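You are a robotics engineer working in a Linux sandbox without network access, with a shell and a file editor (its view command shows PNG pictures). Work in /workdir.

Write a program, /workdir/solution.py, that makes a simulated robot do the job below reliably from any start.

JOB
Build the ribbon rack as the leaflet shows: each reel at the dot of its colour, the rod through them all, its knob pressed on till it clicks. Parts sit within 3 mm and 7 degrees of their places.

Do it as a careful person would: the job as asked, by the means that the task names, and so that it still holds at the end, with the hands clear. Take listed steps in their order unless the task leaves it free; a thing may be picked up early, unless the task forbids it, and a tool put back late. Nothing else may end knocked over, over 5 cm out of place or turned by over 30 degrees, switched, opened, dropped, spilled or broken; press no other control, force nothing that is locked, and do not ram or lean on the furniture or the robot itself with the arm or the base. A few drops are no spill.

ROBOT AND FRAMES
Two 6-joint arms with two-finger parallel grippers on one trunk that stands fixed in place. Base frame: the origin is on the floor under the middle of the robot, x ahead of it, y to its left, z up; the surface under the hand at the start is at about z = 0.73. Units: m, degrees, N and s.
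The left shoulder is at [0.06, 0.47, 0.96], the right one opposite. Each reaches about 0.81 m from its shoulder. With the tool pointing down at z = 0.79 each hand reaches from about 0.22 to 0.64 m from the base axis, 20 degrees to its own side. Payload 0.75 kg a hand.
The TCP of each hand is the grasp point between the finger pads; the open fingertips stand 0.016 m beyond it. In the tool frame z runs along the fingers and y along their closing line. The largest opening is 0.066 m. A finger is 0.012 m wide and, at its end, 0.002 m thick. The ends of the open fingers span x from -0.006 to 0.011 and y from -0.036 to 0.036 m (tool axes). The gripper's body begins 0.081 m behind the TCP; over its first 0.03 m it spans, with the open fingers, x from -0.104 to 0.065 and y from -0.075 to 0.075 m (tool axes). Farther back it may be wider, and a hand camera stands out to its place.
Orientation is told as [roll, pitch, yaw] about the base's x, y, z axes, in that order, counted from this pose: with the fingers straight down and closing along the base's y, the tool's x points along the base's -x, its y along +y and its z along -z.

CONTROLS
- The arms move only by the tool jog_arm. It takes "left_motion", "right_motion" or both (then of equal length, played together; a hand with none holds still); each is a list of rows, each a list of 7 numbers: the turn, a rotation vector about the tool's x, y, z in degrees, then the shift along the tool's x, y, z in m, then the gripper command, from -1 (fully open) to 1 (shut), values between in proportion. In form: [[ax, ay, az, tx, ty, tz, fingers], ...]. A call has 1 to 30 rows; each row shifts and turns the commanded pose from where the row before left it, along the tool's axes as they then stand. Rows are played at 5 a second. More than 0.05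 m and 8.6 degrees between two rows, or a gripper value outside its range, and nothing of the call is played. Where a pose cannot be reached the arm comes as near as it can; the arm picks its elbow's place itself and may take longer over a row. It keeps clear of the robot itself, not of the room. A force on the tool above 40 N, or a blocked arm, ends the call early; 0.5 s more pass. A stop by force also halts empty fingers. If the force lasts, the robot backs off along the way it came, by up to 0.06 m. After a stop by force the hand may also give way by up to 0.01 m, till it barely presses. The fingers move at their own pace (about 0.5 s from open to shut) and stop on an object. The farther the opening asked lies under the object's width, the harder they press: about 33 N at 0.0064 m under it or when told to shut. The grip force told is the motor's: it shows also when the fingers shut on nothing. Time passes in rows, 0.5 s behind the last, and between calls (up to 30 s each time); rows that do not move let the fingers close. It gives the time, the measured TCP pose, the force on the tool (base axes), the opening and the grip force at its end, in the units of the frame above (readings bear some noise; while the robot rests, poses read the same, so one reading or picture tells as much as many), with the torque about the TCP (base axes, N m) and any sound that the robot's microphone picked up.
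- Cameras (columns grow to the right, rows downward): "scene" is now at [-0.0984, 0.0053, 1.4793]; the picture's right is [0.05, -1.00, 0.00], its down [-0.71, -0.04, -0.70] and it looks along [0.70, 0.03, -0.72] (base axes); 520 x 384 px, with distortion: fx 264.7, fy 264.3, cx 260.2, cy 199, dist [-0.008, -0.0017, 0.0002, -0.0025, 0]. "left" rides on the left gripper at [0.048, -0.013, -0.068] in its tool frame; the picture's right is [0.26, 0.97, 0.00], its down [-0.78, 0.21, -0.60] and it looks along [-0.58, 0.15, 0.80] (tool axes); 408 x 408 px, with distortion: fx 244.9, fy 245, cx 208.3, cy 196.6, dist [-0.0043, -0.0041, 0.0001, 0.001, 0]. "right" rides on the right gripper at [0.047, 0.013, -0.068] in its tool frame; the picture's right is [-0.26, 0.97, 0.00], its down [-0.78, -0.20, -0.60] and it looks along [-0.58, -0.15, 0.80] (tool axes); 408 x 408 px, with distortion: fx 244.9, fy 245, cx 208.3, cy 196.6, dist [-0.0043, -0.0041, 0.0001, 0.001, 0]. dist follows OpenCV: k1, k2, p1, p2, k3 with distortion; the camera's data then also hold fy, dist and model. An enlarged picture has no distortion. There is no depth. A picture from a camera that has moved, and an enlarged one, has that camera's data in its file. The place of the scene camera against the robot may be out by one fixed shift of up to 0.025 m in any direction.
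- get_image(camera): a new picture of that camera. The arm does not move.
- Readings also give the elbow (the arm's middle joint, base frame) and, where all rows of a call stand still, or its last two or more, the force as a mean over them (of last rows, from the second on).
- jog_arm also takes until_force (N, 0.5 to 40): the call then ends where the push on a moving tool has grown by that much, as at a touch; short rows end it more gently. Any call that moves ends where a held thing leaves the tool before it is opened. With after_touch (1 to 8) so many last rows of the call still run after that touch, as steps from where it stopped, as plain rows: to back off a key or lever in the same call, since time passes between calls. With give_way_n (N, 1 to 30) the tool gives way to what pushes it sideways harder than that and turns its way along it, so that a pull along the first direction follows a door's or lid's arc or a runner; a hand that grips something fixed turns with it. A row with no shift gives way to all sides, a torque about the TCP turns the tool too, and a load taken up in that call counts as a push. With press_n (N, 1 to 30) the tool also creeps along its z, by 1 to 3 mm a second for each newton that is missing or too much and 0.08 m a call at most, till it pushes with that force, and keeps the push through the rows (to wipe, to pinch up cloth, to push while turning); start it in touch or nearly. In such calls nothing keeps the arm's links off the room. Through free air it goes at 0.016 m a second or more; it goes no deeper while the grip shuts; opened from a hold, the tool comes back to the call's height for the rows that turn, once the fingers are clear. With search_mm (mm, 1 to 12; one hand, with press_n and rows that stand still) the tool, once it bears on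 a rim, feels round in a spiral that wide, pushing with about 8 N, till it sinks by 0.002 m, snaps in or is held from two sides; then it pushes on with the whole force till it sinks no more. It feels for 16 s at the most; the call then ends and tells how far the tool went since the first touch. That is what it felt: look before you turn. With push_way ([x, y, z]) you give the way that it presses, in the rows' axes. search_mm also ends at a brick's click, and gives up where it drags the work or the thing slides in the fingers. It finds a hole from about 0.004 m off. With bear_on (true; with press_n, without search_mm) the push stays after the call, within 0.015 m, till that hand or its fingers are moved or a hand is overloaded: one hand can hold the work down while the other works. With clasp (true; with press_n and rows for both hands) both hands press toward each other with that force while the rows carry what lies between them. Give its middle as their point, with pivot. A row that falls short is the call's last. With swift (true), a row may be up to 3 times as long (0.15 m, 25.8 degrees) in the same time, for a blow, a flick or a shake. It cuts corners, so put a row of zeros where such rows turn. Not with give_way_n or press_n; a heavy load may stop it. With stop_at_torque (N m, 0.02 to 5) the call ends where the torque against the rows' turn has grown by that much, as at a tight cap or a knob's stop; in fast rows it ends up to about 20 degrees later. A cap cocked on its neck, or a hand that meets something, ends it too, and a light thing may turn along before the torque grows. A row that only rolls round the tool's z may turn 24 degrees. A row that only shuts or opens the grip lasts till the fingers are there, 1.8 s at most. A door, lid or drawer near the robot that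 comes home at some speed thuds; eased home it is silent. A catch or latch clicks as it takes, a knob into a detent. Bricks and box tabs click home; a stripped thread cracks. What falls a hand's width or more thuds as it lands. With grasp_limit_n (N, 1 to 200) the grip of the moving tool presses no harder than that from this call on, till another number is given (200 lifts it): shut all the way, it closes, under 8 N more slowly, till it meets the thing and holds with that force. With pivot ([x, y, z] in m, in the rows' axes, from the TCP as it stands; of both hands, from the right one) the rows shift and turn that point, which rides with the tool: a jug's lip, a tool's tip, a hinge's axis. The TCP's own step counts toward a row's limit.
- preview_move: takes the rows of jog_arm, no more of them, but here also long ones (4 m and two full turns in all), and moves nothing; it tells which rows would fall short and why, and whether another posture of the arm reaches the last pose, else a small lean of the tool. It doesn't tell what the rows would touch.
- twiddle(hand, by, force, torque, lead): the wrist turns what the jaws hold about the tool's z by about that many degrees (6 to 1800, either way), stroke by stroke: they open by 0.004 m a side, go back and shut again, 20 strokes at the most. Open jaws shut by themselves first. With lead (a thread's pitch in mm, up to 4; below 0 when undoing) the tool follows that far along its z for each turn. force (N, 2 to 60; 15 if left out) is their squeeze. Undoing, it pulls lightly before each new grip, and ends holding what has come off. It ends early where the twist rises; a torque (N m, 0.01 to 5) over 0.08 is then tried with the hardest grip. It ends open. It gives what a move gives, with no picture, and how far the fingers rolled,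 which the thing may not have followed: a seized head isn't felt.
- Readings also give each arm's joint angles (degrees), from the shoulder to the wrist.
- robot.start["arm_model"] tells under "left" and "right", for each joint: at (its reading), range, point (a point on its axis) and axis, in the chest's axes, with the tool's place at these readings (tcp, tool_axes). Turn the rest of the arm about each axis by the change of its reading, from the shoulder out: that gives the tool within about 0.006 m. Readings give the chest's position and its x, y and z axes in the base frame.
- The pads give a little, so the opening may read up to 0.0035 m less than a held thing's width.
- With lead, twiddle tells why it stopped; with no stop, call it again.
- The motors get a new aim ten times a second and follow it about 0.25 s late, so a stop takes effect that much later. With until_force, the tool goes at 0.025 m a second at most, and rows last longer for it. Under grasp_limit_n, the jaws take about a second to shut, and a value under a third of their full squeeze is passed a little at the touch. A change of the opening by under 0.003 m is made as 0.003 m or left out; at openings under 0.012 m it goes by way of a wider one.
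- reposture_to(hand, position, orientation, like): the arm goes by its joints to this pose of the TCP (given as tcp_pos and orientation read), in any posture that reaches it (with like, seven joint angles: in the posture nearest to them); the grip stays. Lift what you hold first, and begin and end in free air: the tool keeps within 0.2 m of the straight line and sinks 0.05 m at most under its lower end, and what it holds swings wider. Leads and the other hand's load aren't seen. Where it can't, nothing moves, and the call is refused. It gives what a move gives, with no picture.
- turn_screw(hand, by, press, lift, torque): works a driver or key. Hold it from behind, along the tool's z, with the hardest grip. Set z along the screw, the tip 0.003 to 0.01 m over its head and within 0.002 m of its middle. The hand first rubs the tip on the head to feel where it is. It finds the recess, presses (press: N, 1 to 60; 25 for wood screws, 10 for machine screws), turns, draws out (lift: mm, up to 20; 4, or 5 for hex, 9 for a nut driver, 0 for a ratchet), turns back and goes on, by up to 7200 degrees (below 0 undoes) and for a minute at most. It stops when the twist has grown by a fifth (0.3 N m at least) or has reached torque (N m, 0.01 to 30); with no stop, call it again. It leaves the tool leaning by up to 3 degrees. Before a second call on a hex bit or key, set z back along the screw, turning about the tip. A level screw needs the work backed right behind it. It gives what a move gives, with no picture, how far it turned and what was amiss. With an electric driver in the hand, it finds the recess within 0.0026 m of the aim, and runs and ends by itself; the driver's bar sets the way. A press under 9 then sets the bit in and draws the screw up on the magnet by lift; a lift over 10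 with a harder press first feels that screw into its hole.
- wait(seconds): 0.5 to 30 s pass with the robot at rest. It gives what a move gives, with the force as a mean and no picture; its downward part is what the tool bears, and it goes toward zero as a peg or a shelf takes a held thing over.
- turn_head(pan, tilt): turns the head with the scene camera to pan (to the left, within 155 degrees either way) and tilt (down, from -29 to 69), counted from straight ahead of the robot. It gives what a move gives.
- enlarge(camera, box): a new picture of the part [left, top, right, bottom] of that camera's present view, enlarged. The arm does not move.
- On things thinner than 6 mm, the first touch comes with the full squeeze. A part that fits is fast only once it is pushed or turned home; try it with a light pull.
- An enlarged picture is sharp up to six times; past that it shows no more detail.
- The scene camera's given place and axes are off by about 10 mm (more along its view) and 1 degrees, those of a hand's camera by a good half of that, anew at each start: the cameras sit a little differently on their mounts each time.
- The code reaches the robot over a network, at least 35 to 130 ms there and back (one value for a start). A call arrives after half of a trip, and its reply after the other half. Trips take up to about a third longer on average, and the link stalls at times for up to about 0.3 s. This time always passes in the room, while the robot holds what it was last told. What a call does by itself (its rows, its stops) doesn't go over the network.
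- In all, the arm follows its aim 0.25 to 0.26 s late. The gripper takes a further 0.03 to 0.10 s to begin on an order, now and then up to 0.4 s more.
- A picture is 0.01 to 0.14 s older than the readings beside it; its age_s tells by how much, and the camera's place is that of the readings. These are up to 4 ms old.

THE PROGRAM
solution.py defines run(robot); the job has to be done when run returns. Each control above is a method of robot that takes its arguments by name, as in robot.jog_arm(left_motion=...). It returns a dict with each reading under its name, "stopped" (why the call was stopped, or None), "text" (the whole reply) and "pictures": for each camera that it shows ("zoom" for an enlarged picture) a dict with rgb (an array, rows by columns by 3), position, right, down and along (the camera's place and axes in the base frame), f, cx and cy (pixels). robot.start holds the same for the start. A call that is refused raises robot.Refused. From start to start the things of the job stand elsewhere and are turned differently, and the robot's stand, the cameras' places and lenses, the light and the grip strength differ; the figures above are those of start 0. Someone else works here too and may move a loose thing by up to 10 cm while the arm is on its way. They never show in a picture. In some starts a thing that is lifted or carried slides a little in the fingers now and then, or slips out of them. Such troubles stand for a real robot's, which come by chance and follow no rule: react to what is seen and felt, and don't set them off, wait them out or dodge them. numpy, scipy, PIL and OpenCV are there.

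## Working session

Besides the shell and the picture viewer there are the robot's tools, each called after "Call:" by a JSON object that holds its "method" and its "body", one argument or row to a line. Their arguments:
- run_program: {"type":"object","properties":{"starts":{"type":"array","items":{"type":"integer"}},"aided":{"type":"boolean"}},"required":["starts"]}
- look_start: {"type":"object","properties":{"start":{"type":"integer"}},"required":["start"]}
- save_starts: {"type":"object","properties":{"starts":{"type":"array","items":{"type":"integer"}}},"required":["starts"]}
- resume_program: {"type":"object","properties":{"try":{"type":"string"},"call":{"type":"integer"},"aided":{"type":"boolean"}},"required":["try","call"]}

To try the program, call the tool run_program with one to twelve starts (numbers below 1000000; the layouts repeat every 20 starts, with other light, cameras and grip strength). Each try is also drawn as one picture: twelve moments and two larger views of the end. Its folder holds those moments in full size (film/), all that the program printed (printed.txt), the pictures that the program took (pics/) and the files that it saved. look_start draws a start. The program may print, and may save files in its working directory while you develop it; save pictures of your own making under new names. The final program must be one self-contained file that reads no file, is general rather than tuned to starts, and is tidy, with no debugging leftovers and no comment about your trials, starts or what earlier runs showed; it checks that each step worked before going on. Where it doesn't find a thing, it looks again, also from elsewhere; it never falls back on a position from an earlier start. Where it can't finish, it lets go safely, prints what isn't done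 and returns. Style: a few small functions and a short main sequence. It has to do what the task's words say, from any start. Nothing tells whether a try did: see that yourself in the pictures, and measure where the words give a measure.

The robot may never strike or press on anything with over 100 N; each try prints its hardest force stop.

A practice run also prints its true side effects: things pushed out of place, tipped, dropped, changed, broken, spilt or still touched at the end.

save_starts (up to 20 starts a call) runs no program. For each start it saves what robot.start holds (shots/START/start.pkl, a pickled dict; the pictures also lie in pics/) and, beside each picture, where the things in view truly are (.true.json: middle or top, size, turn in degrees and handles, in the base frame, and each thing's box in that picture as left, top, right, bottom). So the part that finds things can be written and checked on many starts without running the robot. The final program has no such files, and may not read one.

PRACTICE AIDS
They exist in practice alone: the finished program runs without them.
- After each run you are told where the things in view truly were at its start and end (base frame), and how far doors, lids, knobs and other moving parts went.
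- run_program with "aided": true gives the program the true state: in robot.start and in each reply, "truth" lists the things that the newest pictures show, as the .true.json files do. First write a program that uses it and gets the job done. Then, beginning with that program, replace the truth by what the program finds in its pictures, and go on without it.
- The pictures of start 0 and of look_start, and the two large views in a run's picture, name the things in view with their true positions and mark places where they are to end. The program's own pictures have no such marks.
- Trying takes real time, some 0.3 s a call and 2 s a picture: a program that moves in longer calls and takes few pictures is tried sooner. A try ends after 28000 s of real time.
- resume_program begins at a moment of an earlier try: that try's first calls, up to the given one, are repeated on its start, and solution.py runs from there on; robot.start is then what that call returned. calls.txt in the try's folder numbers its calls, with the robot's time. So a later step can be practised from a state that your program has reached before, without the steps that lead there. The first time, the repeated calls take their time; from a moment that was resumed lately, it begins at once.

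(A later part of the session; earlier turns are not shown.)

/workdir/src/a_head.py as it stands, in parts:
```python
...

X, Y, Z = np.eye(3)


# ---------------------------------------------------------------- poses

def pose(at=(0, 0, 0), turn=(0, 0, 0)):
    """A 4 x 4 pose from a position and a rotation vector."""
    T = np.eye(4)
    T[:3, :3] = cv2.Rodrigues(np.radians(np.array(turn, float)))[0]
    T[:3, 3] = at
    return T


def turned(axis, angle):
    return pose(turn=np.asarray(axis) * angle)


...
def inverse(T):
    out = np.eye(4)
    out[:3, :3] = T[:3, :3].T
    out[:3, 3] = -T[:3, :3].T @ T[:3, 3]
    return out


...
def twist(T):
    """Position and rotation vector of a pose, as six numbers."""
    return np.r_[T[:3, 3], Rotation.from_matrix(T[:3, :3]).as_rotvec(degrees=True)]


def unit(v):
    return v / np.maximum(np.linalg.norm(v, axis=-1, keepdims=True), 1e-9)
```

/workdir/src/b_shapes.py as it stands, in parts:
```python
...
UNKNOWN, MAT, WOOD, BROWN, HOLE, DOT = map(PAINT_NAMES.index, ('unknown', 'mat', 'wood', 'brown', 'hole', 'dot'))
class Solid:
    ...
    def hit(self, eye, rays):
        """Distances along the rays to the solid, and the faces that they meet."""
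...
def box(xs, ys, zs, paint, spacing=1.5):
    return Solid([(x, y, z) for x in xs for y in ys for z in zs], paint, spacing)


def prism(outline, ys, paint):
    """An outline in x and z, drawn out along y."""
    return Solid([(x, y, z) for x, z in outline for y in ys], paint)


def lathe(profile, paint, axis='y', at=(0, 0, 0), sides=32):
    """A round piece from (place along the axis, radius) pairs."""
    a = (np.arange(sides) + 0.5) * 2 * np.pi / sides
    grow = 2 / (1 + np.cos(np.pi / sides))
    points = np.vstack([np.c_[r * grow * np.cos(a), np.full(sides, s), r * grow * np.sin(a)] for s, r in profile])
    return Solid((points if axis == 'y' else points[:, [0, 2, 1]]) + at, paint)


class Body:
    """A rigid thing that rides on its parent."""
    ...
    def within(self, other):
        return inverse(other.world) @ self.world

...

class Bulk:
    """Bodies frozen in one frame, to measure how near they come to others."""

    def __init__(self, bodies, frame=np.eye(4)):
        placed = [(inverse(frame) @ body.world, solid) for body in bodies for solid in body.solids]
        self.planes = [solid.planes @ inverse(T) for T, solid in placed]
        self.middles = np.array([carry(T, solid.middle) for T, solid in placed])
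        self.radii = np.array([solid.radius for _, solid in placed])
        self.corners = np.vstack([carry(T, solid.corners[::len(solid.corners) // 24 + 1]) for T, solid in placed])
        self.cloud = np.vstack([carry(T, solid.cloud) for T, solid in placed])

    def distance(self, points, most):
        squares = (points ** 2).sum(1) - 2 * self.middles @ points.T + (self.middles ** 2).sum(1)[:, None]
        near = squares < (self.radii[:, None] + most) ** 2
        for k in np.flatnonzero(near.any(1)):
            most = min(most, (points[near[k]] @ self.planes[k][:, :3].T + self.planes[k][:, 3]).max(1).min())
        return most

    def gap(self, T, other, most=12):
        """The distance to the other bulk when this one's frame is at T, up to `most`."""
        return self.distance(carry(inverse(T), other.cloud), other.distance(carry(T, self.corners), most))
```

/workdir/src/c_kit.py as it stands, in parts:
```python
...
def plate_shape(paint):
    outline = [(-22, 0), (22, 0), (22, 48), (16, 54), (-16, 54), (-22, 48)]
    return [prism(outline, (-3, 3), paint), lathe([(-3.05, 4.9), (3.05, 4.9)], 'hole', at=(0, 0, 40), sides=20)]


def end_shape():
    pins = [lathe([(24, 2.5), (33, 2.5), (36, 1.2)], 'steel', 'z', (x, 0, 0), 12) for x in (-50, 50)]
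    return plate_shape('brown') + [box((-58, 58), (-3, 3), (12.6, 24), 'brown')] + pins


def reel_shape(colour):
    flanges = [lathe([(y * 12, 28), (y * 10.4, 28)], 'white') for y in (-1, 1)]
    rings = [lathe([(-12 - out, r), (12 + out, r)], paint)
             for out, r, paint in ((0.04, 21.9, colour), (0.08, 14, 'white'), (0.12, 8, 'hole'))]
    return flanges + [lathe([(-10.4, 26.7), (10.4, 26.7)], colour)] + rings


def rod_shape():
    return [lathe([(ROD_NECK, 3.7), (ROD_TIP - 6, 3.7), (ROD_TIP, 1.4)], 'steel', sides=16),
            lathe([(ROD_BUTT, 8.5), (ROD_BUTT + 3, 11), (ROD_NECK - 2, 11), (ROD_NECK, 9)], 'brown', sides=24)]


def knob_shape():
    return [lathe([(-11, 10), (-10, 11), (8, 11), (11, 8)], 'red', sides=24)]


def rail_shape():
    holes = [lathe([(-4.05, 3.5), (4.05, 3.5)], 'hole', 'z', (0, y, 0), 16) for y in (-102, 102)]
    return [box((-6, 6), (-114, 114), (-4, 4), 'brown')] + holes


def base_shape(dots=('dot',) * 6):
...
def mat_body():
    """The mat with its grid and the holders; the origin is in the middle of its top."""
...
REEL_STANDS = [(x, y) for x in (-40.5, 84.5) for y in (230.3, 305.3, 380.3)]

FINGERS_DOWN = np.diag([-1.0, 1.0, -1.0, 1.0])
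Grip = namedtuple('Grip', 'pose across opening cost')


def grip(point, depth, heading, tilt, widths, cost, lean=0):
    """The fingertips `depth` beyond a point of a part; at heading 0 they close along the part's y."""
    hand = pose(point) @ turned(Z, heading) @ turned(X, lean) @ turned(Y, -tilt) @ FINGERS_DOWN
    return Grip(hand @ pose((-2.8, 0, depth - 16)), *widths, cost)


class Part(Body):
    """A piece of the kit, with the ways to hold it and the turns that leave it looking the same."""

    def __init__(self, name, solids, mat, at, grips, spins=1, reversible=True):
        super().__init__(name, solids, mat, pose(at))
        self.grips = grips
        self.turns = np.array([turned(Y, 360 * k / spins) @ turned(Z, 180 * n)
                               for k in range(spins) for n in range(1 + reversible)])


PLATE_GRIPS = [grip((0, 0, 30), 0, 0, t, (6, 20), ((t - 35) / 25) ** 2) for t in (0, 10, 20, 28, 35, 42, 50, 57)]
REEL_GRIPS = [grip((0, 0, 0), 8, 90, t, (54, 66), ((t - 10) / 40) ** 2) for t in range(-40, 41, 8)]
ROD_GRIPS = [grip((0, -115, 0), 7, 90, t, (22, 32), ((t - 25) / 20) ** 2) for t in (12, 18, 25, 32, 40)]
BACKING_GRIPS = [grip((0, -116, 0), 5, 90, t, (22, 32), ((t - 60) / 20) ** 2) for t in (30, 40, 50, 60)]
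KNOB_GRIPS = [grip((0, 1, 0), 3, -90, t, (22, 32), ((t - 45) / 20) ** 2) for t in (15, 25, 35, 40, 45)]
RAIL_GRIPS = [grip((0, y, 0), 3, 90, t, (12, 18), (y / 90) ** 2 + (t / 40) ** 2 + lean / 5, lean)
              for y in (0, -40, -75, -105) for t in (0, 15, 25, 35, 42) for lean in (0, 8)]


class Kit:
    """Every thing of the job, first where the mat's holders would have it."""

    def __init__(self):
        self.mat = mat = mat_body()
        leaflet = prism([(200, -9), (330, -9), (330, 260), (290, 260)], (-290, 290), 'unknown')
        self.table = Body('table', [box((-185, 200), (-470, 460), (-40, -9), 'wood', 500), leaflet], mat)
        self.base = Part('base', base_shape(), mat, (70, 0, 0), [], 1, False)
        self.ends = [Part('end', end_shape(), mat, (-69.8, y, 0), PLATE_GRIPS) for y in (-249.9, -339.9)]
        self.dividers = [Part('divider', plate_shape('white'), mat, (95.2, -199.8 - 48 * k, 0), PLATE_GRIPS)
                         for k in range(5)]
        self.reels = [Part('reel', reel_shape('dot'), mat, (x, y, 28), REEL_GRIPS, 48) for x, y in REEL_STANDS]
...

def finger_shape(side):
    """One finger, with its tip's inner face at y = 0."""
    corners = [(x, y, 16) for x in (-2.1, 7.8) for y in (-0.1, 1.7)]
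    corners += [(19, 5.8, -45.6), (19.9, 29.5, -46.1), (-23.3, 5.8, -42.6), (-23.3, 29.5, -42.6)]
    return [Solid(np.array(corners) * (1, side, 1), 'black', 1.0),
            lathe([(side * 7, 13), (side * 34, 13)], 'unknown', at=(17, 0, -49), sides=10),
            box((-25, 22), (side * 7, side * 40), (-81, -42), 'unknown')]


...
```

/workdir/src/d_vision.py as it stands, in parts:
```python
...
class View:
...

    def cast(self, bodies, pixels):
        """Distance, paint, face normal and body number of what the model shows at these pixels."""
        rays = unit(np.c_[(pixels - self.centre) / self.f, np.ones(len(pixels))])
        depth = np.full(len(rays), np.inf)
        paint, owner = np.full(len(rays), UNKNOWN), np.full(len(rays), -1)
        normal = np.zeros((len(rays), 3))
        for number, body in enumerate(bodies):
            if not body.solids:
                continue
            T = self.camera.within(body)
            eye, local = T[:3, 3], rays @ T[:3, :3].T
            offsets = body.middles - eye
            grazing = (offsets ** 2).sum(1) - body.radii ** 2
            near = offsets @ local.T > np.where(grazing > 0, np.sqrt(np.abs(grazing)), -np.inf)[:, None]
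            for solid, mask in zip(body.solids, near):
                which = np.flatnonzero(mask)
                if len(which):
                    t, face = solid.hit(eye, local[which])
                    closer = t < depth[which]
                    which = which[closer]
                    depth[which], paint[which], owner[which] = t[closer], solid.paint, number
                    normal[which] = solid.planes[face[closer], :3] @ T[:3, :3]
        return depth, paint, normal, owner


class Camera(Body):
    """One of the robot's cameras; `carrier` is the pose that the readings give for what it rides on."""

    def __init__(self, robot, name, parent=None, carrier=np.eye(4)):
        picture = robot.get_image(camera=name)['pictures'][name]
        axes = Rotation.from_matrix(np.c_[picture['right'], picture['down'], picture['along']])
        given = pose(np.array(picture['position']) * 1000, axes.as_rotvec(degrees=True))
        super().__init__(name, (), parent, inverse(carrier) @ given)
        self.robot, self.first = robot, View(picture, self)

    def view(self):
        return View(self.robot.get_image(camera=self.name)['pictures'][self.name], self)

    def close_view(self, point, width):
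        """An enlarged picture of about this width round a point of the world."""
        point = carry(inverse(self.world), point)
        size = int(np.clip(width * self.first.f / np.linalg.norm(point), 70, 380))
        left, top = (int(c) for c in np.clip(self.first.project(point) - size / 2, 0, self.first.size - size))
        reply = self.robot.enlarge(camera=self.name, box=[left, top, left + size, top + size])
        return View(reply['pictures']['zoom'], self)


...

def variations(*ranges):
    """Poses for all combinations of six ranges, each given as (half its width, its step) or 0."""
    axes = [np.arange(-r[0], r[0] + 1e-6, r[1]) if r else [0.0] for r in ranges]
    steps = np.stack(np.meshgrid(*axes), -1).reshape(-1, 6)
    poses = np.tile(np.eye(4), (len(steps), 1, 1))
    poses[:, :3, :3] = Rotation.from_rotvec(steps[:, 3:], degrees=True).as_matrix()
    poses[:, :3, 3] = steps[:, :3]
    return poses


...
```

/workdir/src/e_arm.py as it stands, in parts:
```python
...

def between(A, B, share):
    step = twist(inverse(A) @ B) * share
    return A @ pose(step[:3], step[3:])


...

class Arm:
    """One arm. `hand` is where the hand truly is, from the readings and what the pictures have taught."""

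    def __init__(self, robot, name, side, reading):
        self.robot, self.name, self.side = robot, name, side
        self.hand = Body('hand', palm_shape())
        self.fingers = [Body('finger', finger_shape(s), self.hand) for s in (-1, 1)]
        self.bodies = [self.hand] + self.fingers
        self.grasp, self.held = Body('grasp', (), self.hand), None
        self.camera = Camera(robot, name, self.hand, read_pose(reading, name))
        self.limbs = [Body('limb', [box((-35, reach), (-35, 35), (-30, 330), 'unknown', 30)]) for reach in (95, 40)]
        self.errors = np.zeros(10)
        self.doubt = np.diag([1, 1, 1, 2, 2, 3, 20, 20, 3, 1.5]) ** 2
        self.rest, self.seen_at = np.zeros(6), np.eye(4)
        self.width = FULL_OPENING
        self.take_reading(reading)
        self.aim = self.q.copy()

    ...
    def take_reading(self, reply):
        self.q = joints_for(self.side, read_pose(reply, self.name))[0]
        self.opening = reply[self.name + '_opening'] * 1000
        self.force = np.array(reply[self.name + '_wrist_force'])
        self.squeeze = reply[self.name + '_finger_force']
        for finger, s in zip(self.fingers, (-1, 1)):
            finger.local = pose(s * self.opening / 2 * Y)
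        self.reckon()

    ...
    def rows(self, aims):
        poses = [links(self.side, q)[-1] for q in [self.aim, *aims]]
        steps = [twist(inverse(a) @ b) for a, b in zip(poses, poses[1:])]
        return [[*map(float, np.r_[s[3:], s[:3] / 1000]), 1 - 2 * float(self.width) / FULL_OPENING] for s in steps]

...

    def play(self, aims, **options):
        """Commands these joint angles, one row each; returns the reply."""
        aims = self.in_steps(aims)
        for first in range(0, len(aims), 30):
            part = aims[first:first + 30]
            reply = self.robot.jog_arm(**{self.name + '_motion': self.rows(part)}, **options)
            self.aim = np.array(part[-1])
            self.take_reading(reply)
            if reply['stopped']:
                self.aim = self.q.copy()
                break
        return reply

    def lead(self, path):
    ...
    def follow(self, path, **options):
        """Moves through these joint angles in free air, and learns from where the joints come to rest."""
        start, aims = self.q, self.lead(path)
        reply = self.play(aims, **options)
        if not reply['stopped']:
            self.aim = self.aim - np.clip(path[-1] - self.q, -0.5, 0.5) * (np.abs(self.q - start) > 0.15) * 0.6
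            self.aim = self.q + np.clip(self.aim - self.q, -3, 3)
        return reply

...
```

View /workdir/pics/m1.png

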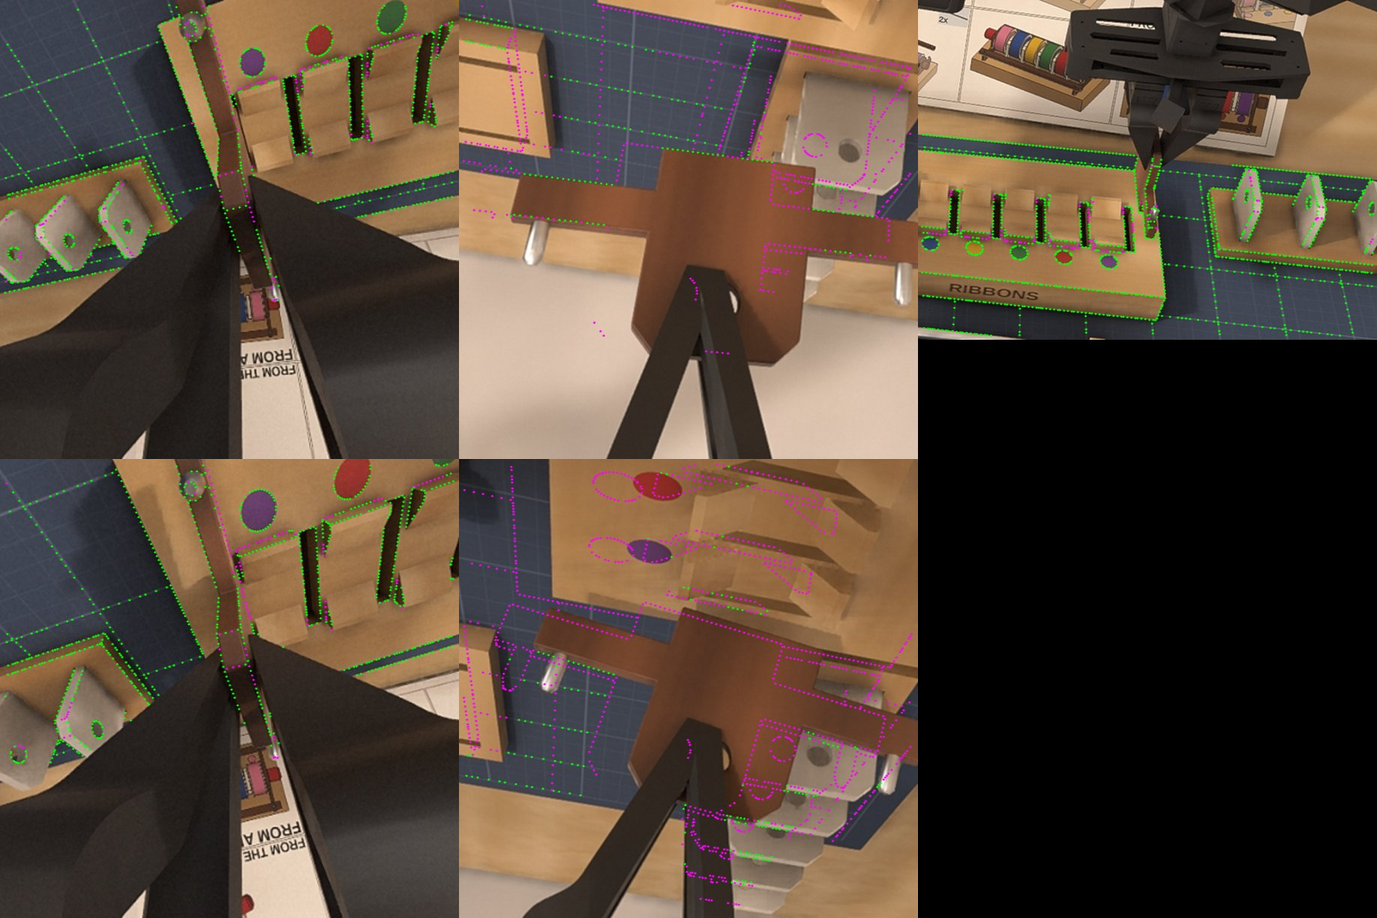

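```bash
cd /workdir; cp -r src src_v1; python3 - <<'E'
def sub(f,a,b):
    s=open(f).read(); assert s.count(a)==1,(f,a,s.count(a)); open(f,'w').write(s.replace(a,b))
# ---- head
sub('src/a_head.py',"""X, Y, Z = np.eye(3)
""",'''X, Y, Z = np.eye(3)


class Stuck(Exception):
    """A step could not be done."""


class Missing(Exception):
    """A thing is not where it was thought to be."""

    def __init__(self, thing):
        super().__init__(thing.name)
        self.thing = thing
''')
sub('src/a_head.py',"""def unit(v):""",'''def poses_from(steps):
    """Poses from rows of six numbers: position and rotation vector."""
    poses = np.tile(np.eye(4), (len(steps), 1, 1))
    poses[:, :3, :3] = Rotation.from_rotvec(steps[:, 3:], degrees=True).as_matrix()
    poses[:, :3, 3] = steps[:, :3]
    return poses


def variations(*ranges):
    """Poses for all combinations of six ranges, each given as (half its width, its step) or 0."""
    axes = [np.arange(-r[0], r[0] + 1e-6, r[1]) if r else [0.0] for r in ranges]
    return poses_from(np.stack(np.meshgrid(*axes), -1).reshape(-1, 6))


def between(A, B, share):
    step = twist(inverse(A) @ B) * share
    return A @ pose(step[:3], step[3:])


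def apart(A, B):
    """The distance and the angle between two poses."""
    step = twist(inverse(A) @ B)
    return np.linalg.norm(step[:3]), np.linalg.norm(step[3:])


def unit(v):''')
s=open('src/d_vision.py').read()
a=s.index('def variations'); b=s.index('def hue'); s=s[:a]+s[b:]
a=s.index('    def cast('); b=s.index('class Camera')
s=s[:a]+'''    def cast(self, bodies, pixels):
        return cast(bodies, self.camera.world, np.c_[(pixels - self.centre) / self.f, np.ones(len(pixels))])


'''+s[b:]
open('src/d_vision.py','w').write(s)
s=open('src/e_arm.py').read()
a=s.index('def between'); b=s.index('class Arm'); s=s[:a]+s[b:]
open('src/e_arm.py','w').write(s)
sub('src/b_shapes.py','class Bulk:','''def cast(bodies, frame, rays):
    """Distance, paint, face normal and body number of what rays from a frame's origin meet."""
    rays = unit(rays)
    depth, normal = np.full(len(rays), np.inf), np.zeros((len(rays), 3))
    paint, owner = np.full(len(rays), UNKNOWN), np.full(len(rays), -1)
    for number, body in enumerate(bodies):
        T = inverse(body.world) @ frame
        eye, local = T[:3, 3], rays @ T[:3, :3].T
        offsets = body.middles - eye
        grazing = (offsets ** 2).sum(1) - body.radii ** 2
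        near = offsets @ local.T > np.where(grazing > 0, np.sqrt(np.abs(grazing)), -np.inf)[:, None]
        for solid, mask in zip(body.solids, near):
            which = np.flatnonzero(mask)
            if len(which):
                t, face = solid.hit(eye, local[which])
                closer = t < depth[which]
                which = which[closer]
                depth[which], paint[which], owner[which] = t[closer], solid.paint, number
                normal[which] = solid.planes[face[closer], :3] @ T[:3, :3]
    return depth, paint, normal, owner


class Bulk:''')
# ---- arm
sub('src/e_arm.py','''            reply = self.robot.jog_arm(**{self.name + '_motion': self.rows(part)}, **options)
            self.aim = np.array(part[-1])
            self.take_reading(reply)
            if reply['stopped']:
                self.aim = self.q.copy()
                break
        return reply
''','''            reply = jog({self: part})
            if went_wrong(reply):
                break
        return reply
''')
s=open('src/e_arm.py').read()
s=s.replace(", **options)",")").replace("        self.grasp, self.held = Body('grasp', (), self.hand), None\n","        self.grasp, self.held, self.mate = Body('grasp', (), self.hand), None, None\n")
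s=s.replace("        if not reply['stopped']:\n","        if not went_wrong(reply):\n")
s=s.replace("        self.force = np.array(reply[self.name + '_wrist_force'])\n        self.squeeze = reply[self.name + '_finger_force']\n","")
s=s.replace("class Arm:",'''def went_wrong(reply):
    return bool(reply['stopped']) or 'out of reach' in reply['text']


def jog(aims):
    """Plays rows of joint angles on one arm or both, and notices when a hand loses what it holds."""
    first = next(iter(aims))
    reply = first.robot.jog_arm(**{arm.name + '_motion': arm.rows(rows) for arm, rows in aims.items()})
    for arm in first, first.mate:
        arm.take_reading(reply)
        if arm in aims:
            arm.aim = arm.q.copy() if went_wrong(reply) else np.array(aims[arm][-1])
    for arm in first, first.mate:
        if arm.held and arm.opening < 2.5:
            lost, arm.held = arm.held, None
            raise Missing(lost)
    return reply


class Arm:''')
open('src/e_arm.py','w').write(s)
E
cat > src/c_kit_tail.tmp <<'E'
E
rm src/c_kit_tail.tmp
python3 - <<'E'
s=open('/workdir/src/c_kit.py').read()
a=s.index('FINGERS_DOWN = '); b=s.index('def finger_shape')
s=s[:a]+'''FINGERS_DOWN = np.diag([-1.0, 1.0, -1.0, 1.0])
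Grip = namedtuple('Grip', 'pose across opening cost')


def post(at, heading, tilt):
    """A hand's pose with the fingers tilted from straight down toward the heading."""
    return pose(at) @ turned(Z, heading) @ turned(Y, -tilt) @ FINGERS_DOWN


def grip(point, depth, heading, tilt, widths, cost, roll=np.eye(4)):
    """The fingertips `depth` beyond a point of a part; at heading 0 they close along the part's y."""
    return Grip(pose(point) @ roll @ post((0, 0, 0), heading, tilt) @ pose((-2.8, 0, depth - 16)), *widths, cost)


# For each kind of part: the grips to fit it with, and further ones to pick it up however it has fallen.
PLATE_GRIPS = [grip((0, 0, 30), 0, 0, t, (6, 20), ((t - 35) / 25) ** 2) for t in (0, 10, 20, 28, 35, 42, 50, 57)]
PLATE_SPARE = [grip((0, 0, 32), 0, 0, t, (6, 20), 1) for t in (-70, -45, -20, 70)]
PLATE_SPARE += [grip((0, 0, 27), 0, 0, t, (6, 20), 2) for t in (-135, -100, 100, 135, 180)]
PLATE_SPARE += [grip((0, 0, z), 1.6 - 4.4 * np.cos(np.radians(t)), 90, s * t, (44, 56), 1) for z in (41, 33)
                for s in (-1, 1) for t in (38, 45, 52, 60, 68, 78, 90)]
REEL_GRIPS = [grip((0, 0, 0), 8, 90, t, (54, 66), ((t - 10) / 40) ** 2) for t in range(-40, 41, 8)]
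REEL_SPARE = [grip((0, 0, 0), 4, 90, s * t, (54, 66), 1) for s in (-1, 1) for t in (48, 56, 64, 72, 80, 90)]
REEL_SPARE += [grip((0, 0, 20), 6, 0, 0, (24, 36), 1)]
ROD_GRIPS = [grip((0, -115, 0), 7, 90, t, (22, 32), ((t - 25) / 20) ** 2) for t in (5, 12, 18, 25, 32, 40)]
ROD_SPARE = [grip((0, y, 0), 2, 90, t, (7, 18), 1) for y in (-85, -30, 30) for t in (-25, 0, 25)]
BACKING_GRIPS = [grip((0, -116, 0), 5, 90, t, (22, 32), ((t - 60) / 20) ** 2) for t in (30, 40, 50, 60)]
KNOB_GRIPS = [grip((0, 1, 0), 3, -90, t, (22, 32), ((t - 45) / 20) ** 2) for t in (15, 25, 35, 40, 45, 55, 65)]
KNOB_SPARE = [grip((0, 0, 0), 3, -90, t, (22, 32), 1) for t in (-90, -70, -55, -45, -30, -15, 0, 78, 90)]
RAIL_GRIPS = [grip((0, y, 0), 3 - t / 20, 90, t, (12, 18), (y / 90) ** 2 + (t / 40) ** 2 + lean / 5, turned(Y, lean))
              for y in (0, -40, -78, -105) for t in (0, 15, 25, 35, 42) for lean in (0, 8)]
RAIL_SPARE = [grip((0, y, 0), 3, 90, t, (8, 18), 1, turned(Y, 90)) for y in (0, -40, -78) for t in (-20, 0, 20)]


class Part(Body):
    """A piece of the kit, with the ways to hold it and the turns that leave it looking the same."""

    def __init__(self, name, solids, mat, at, grips=(), spare=(), spins=1, reversible=True):
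        super().__init__(name, solids, mat, pose(at))
        self.grips, self.spare, self.home = list(grips), list(spare), self.local
        self.turns = np.array([turned(Y, 360 * k / spins) @ turned(Z, 180 * n)
                               for k in range(spins) for n in range(1 + reversible)])

    def miss(self, place):
        """How far the part is from a place, as shift and turn, taken in the nearest of its like poses."""
        misses = self.within(place) @ self.turns
        return twist(misses[np.trace(misses, axis1=1, axis2=2).argmax()])


class Kit:
    """Every thing of the job, first where the mat's holders would have it."""

    def __init__(self):
        self.mat = mat = mat_body()
        leaflet = prism([(200, -9), (330, -9), (330, 260), (290, 260)], (-290, 290), 'unknown')
        self.table = Body('table', [box((-185, 200), (-470, 460), (-40, -9), 'wood', 500), leaflet], mat)
        self.base = Part('base', base_shape(), mat, (70, 0, 0), reversible=False)
        self.ends = [Part('end', end_shape(), mat, (-69.8, y, 0), PLATE_GRIPS, PLATE_SPARE) for y in (-249.9, -339.9)]
        self.dividers = [Part('divider', plate_shape('white'), mat, (95.2, -199.8 - 48 * k, 0), PLATE_GRIPS, PLATE_SPARE)
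                         for k in range(5)]
        self.reels = [Part('reel', reel_shape('dot'), mat, (x, y, 28), REEL_GRIPS, REEL_SPARE, 48) for x, y in REEL_STANDS]
        self.rod = Part('rod', rod_shape(), mat, (-50.4, -0.5, 16), ROD_GRIPS, ROD_SPARE, 36, False)
        self.knob = Part('knob', knob_shape(), mat, (-124, 211.4, 11), KNOB_GRIPS, KNOB_SPARE, 36, False)
        self.rails = [Part('rail', rail_shape(), mat, (x, 0, 11), RAIL_GRIPS, RAIL_SPARE, 2) for x in (-97.7, -141.9)]
        self.parts = self.ends + self.dividers + self.reels + [self.rod, self.knob] + self.rails
        self.things = [mat, self.base] + self.parts

    def on_base(self, x, y, z):
        return Body('place', (), self.base, pose((x, y, z)))


'''+s[b:]
s=s.replace("(11, 8)], 'red', sides=24)]","(11, 8)], 'red', sides=24), lathe([(-11.05, 4), (0, 4)], 'hole', sides=16)]")
open('/workdir/src/c_kit.py','w').write(s)
E
cd runs/026_start7; ls s1[5-7]* | tr '\n' ' '
```

```text
s150_thread_rod.jpg s151_thread_rod.jpg s152_stand_by.jpg s153_thread_rod.jpg s154_thread_rod.jpg s155_thread_rod.jpg s156_thread_rod.jpg s157_thread_rod.jpg s158_thread_rod.jpg s159_put.jpg s160_stand_by.jpg s161_take.jpg s162_take.jpg s163_take.jpg s164_put.jpg s165_take.jpg s166_take.jpg s167_take.jpg s168_press_on_knob.jpg s169_press_on_knob.jpg s170_put.jpg s171_stand_by.jpg s172_take.jpg s173_take.jpg s174_take.jpg s175_put.jpg s176_lower_rail.jpg s177_lower_rail.jpg s178_seated.jpg s179_put.jpg 
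```

```bash
cd /workdir && ls && ls src src_v1 exp && wc -l src/*.py
```

```text
Cr.pkl
F.json
P.json
__pycache__
build.sh
calib.py
calib2.py
calib3.py
cams.pkl
d.sh
dev.py
e1.pkl
exp
kin0.py
mont.py
pics
r.sh
runs
shots
solution.py
src
src_v1
start0
stitch.py
t1.py
t10.py
t11.py
t12.py
t13.py
t14.py
t15.py
t16.py
t17.py
t18.py
t2.py
t3.py
t4.py
t5.py
t6.py
t7.py
t8.py
t9.py
x.sh
xlib.py
exp:
common.py
debug.py
e1.py
e2.py
e3.py
e4.py
e5.py
e6.py
e7.py
r0.py
r1.py
r2.py
r3.py
r4.py
r5.py

src:
a_head.py
b_shapes.py
c_kit.py
d_vision.py
e_arm.py
f_eyes.py
g_plan.py
h_moves.py
z_main.py

src_v1:
a_head.py
b_shapes.py
c_kit.py
d_vision.py
e_arm.py
f_eyes.py
g_plan.py
h_moves.py
z_main.py
   97 src/a_head.py
  143 src/b_shapes.py
  157 src/c_kit.py
  223 src/d_vision.py
  231 src/e_arm.py
   77 src/f_eyes.py
   55 src/g_plan.py
  285 src/h_moves.py
   71 src/z_main.py
 1339 total
```

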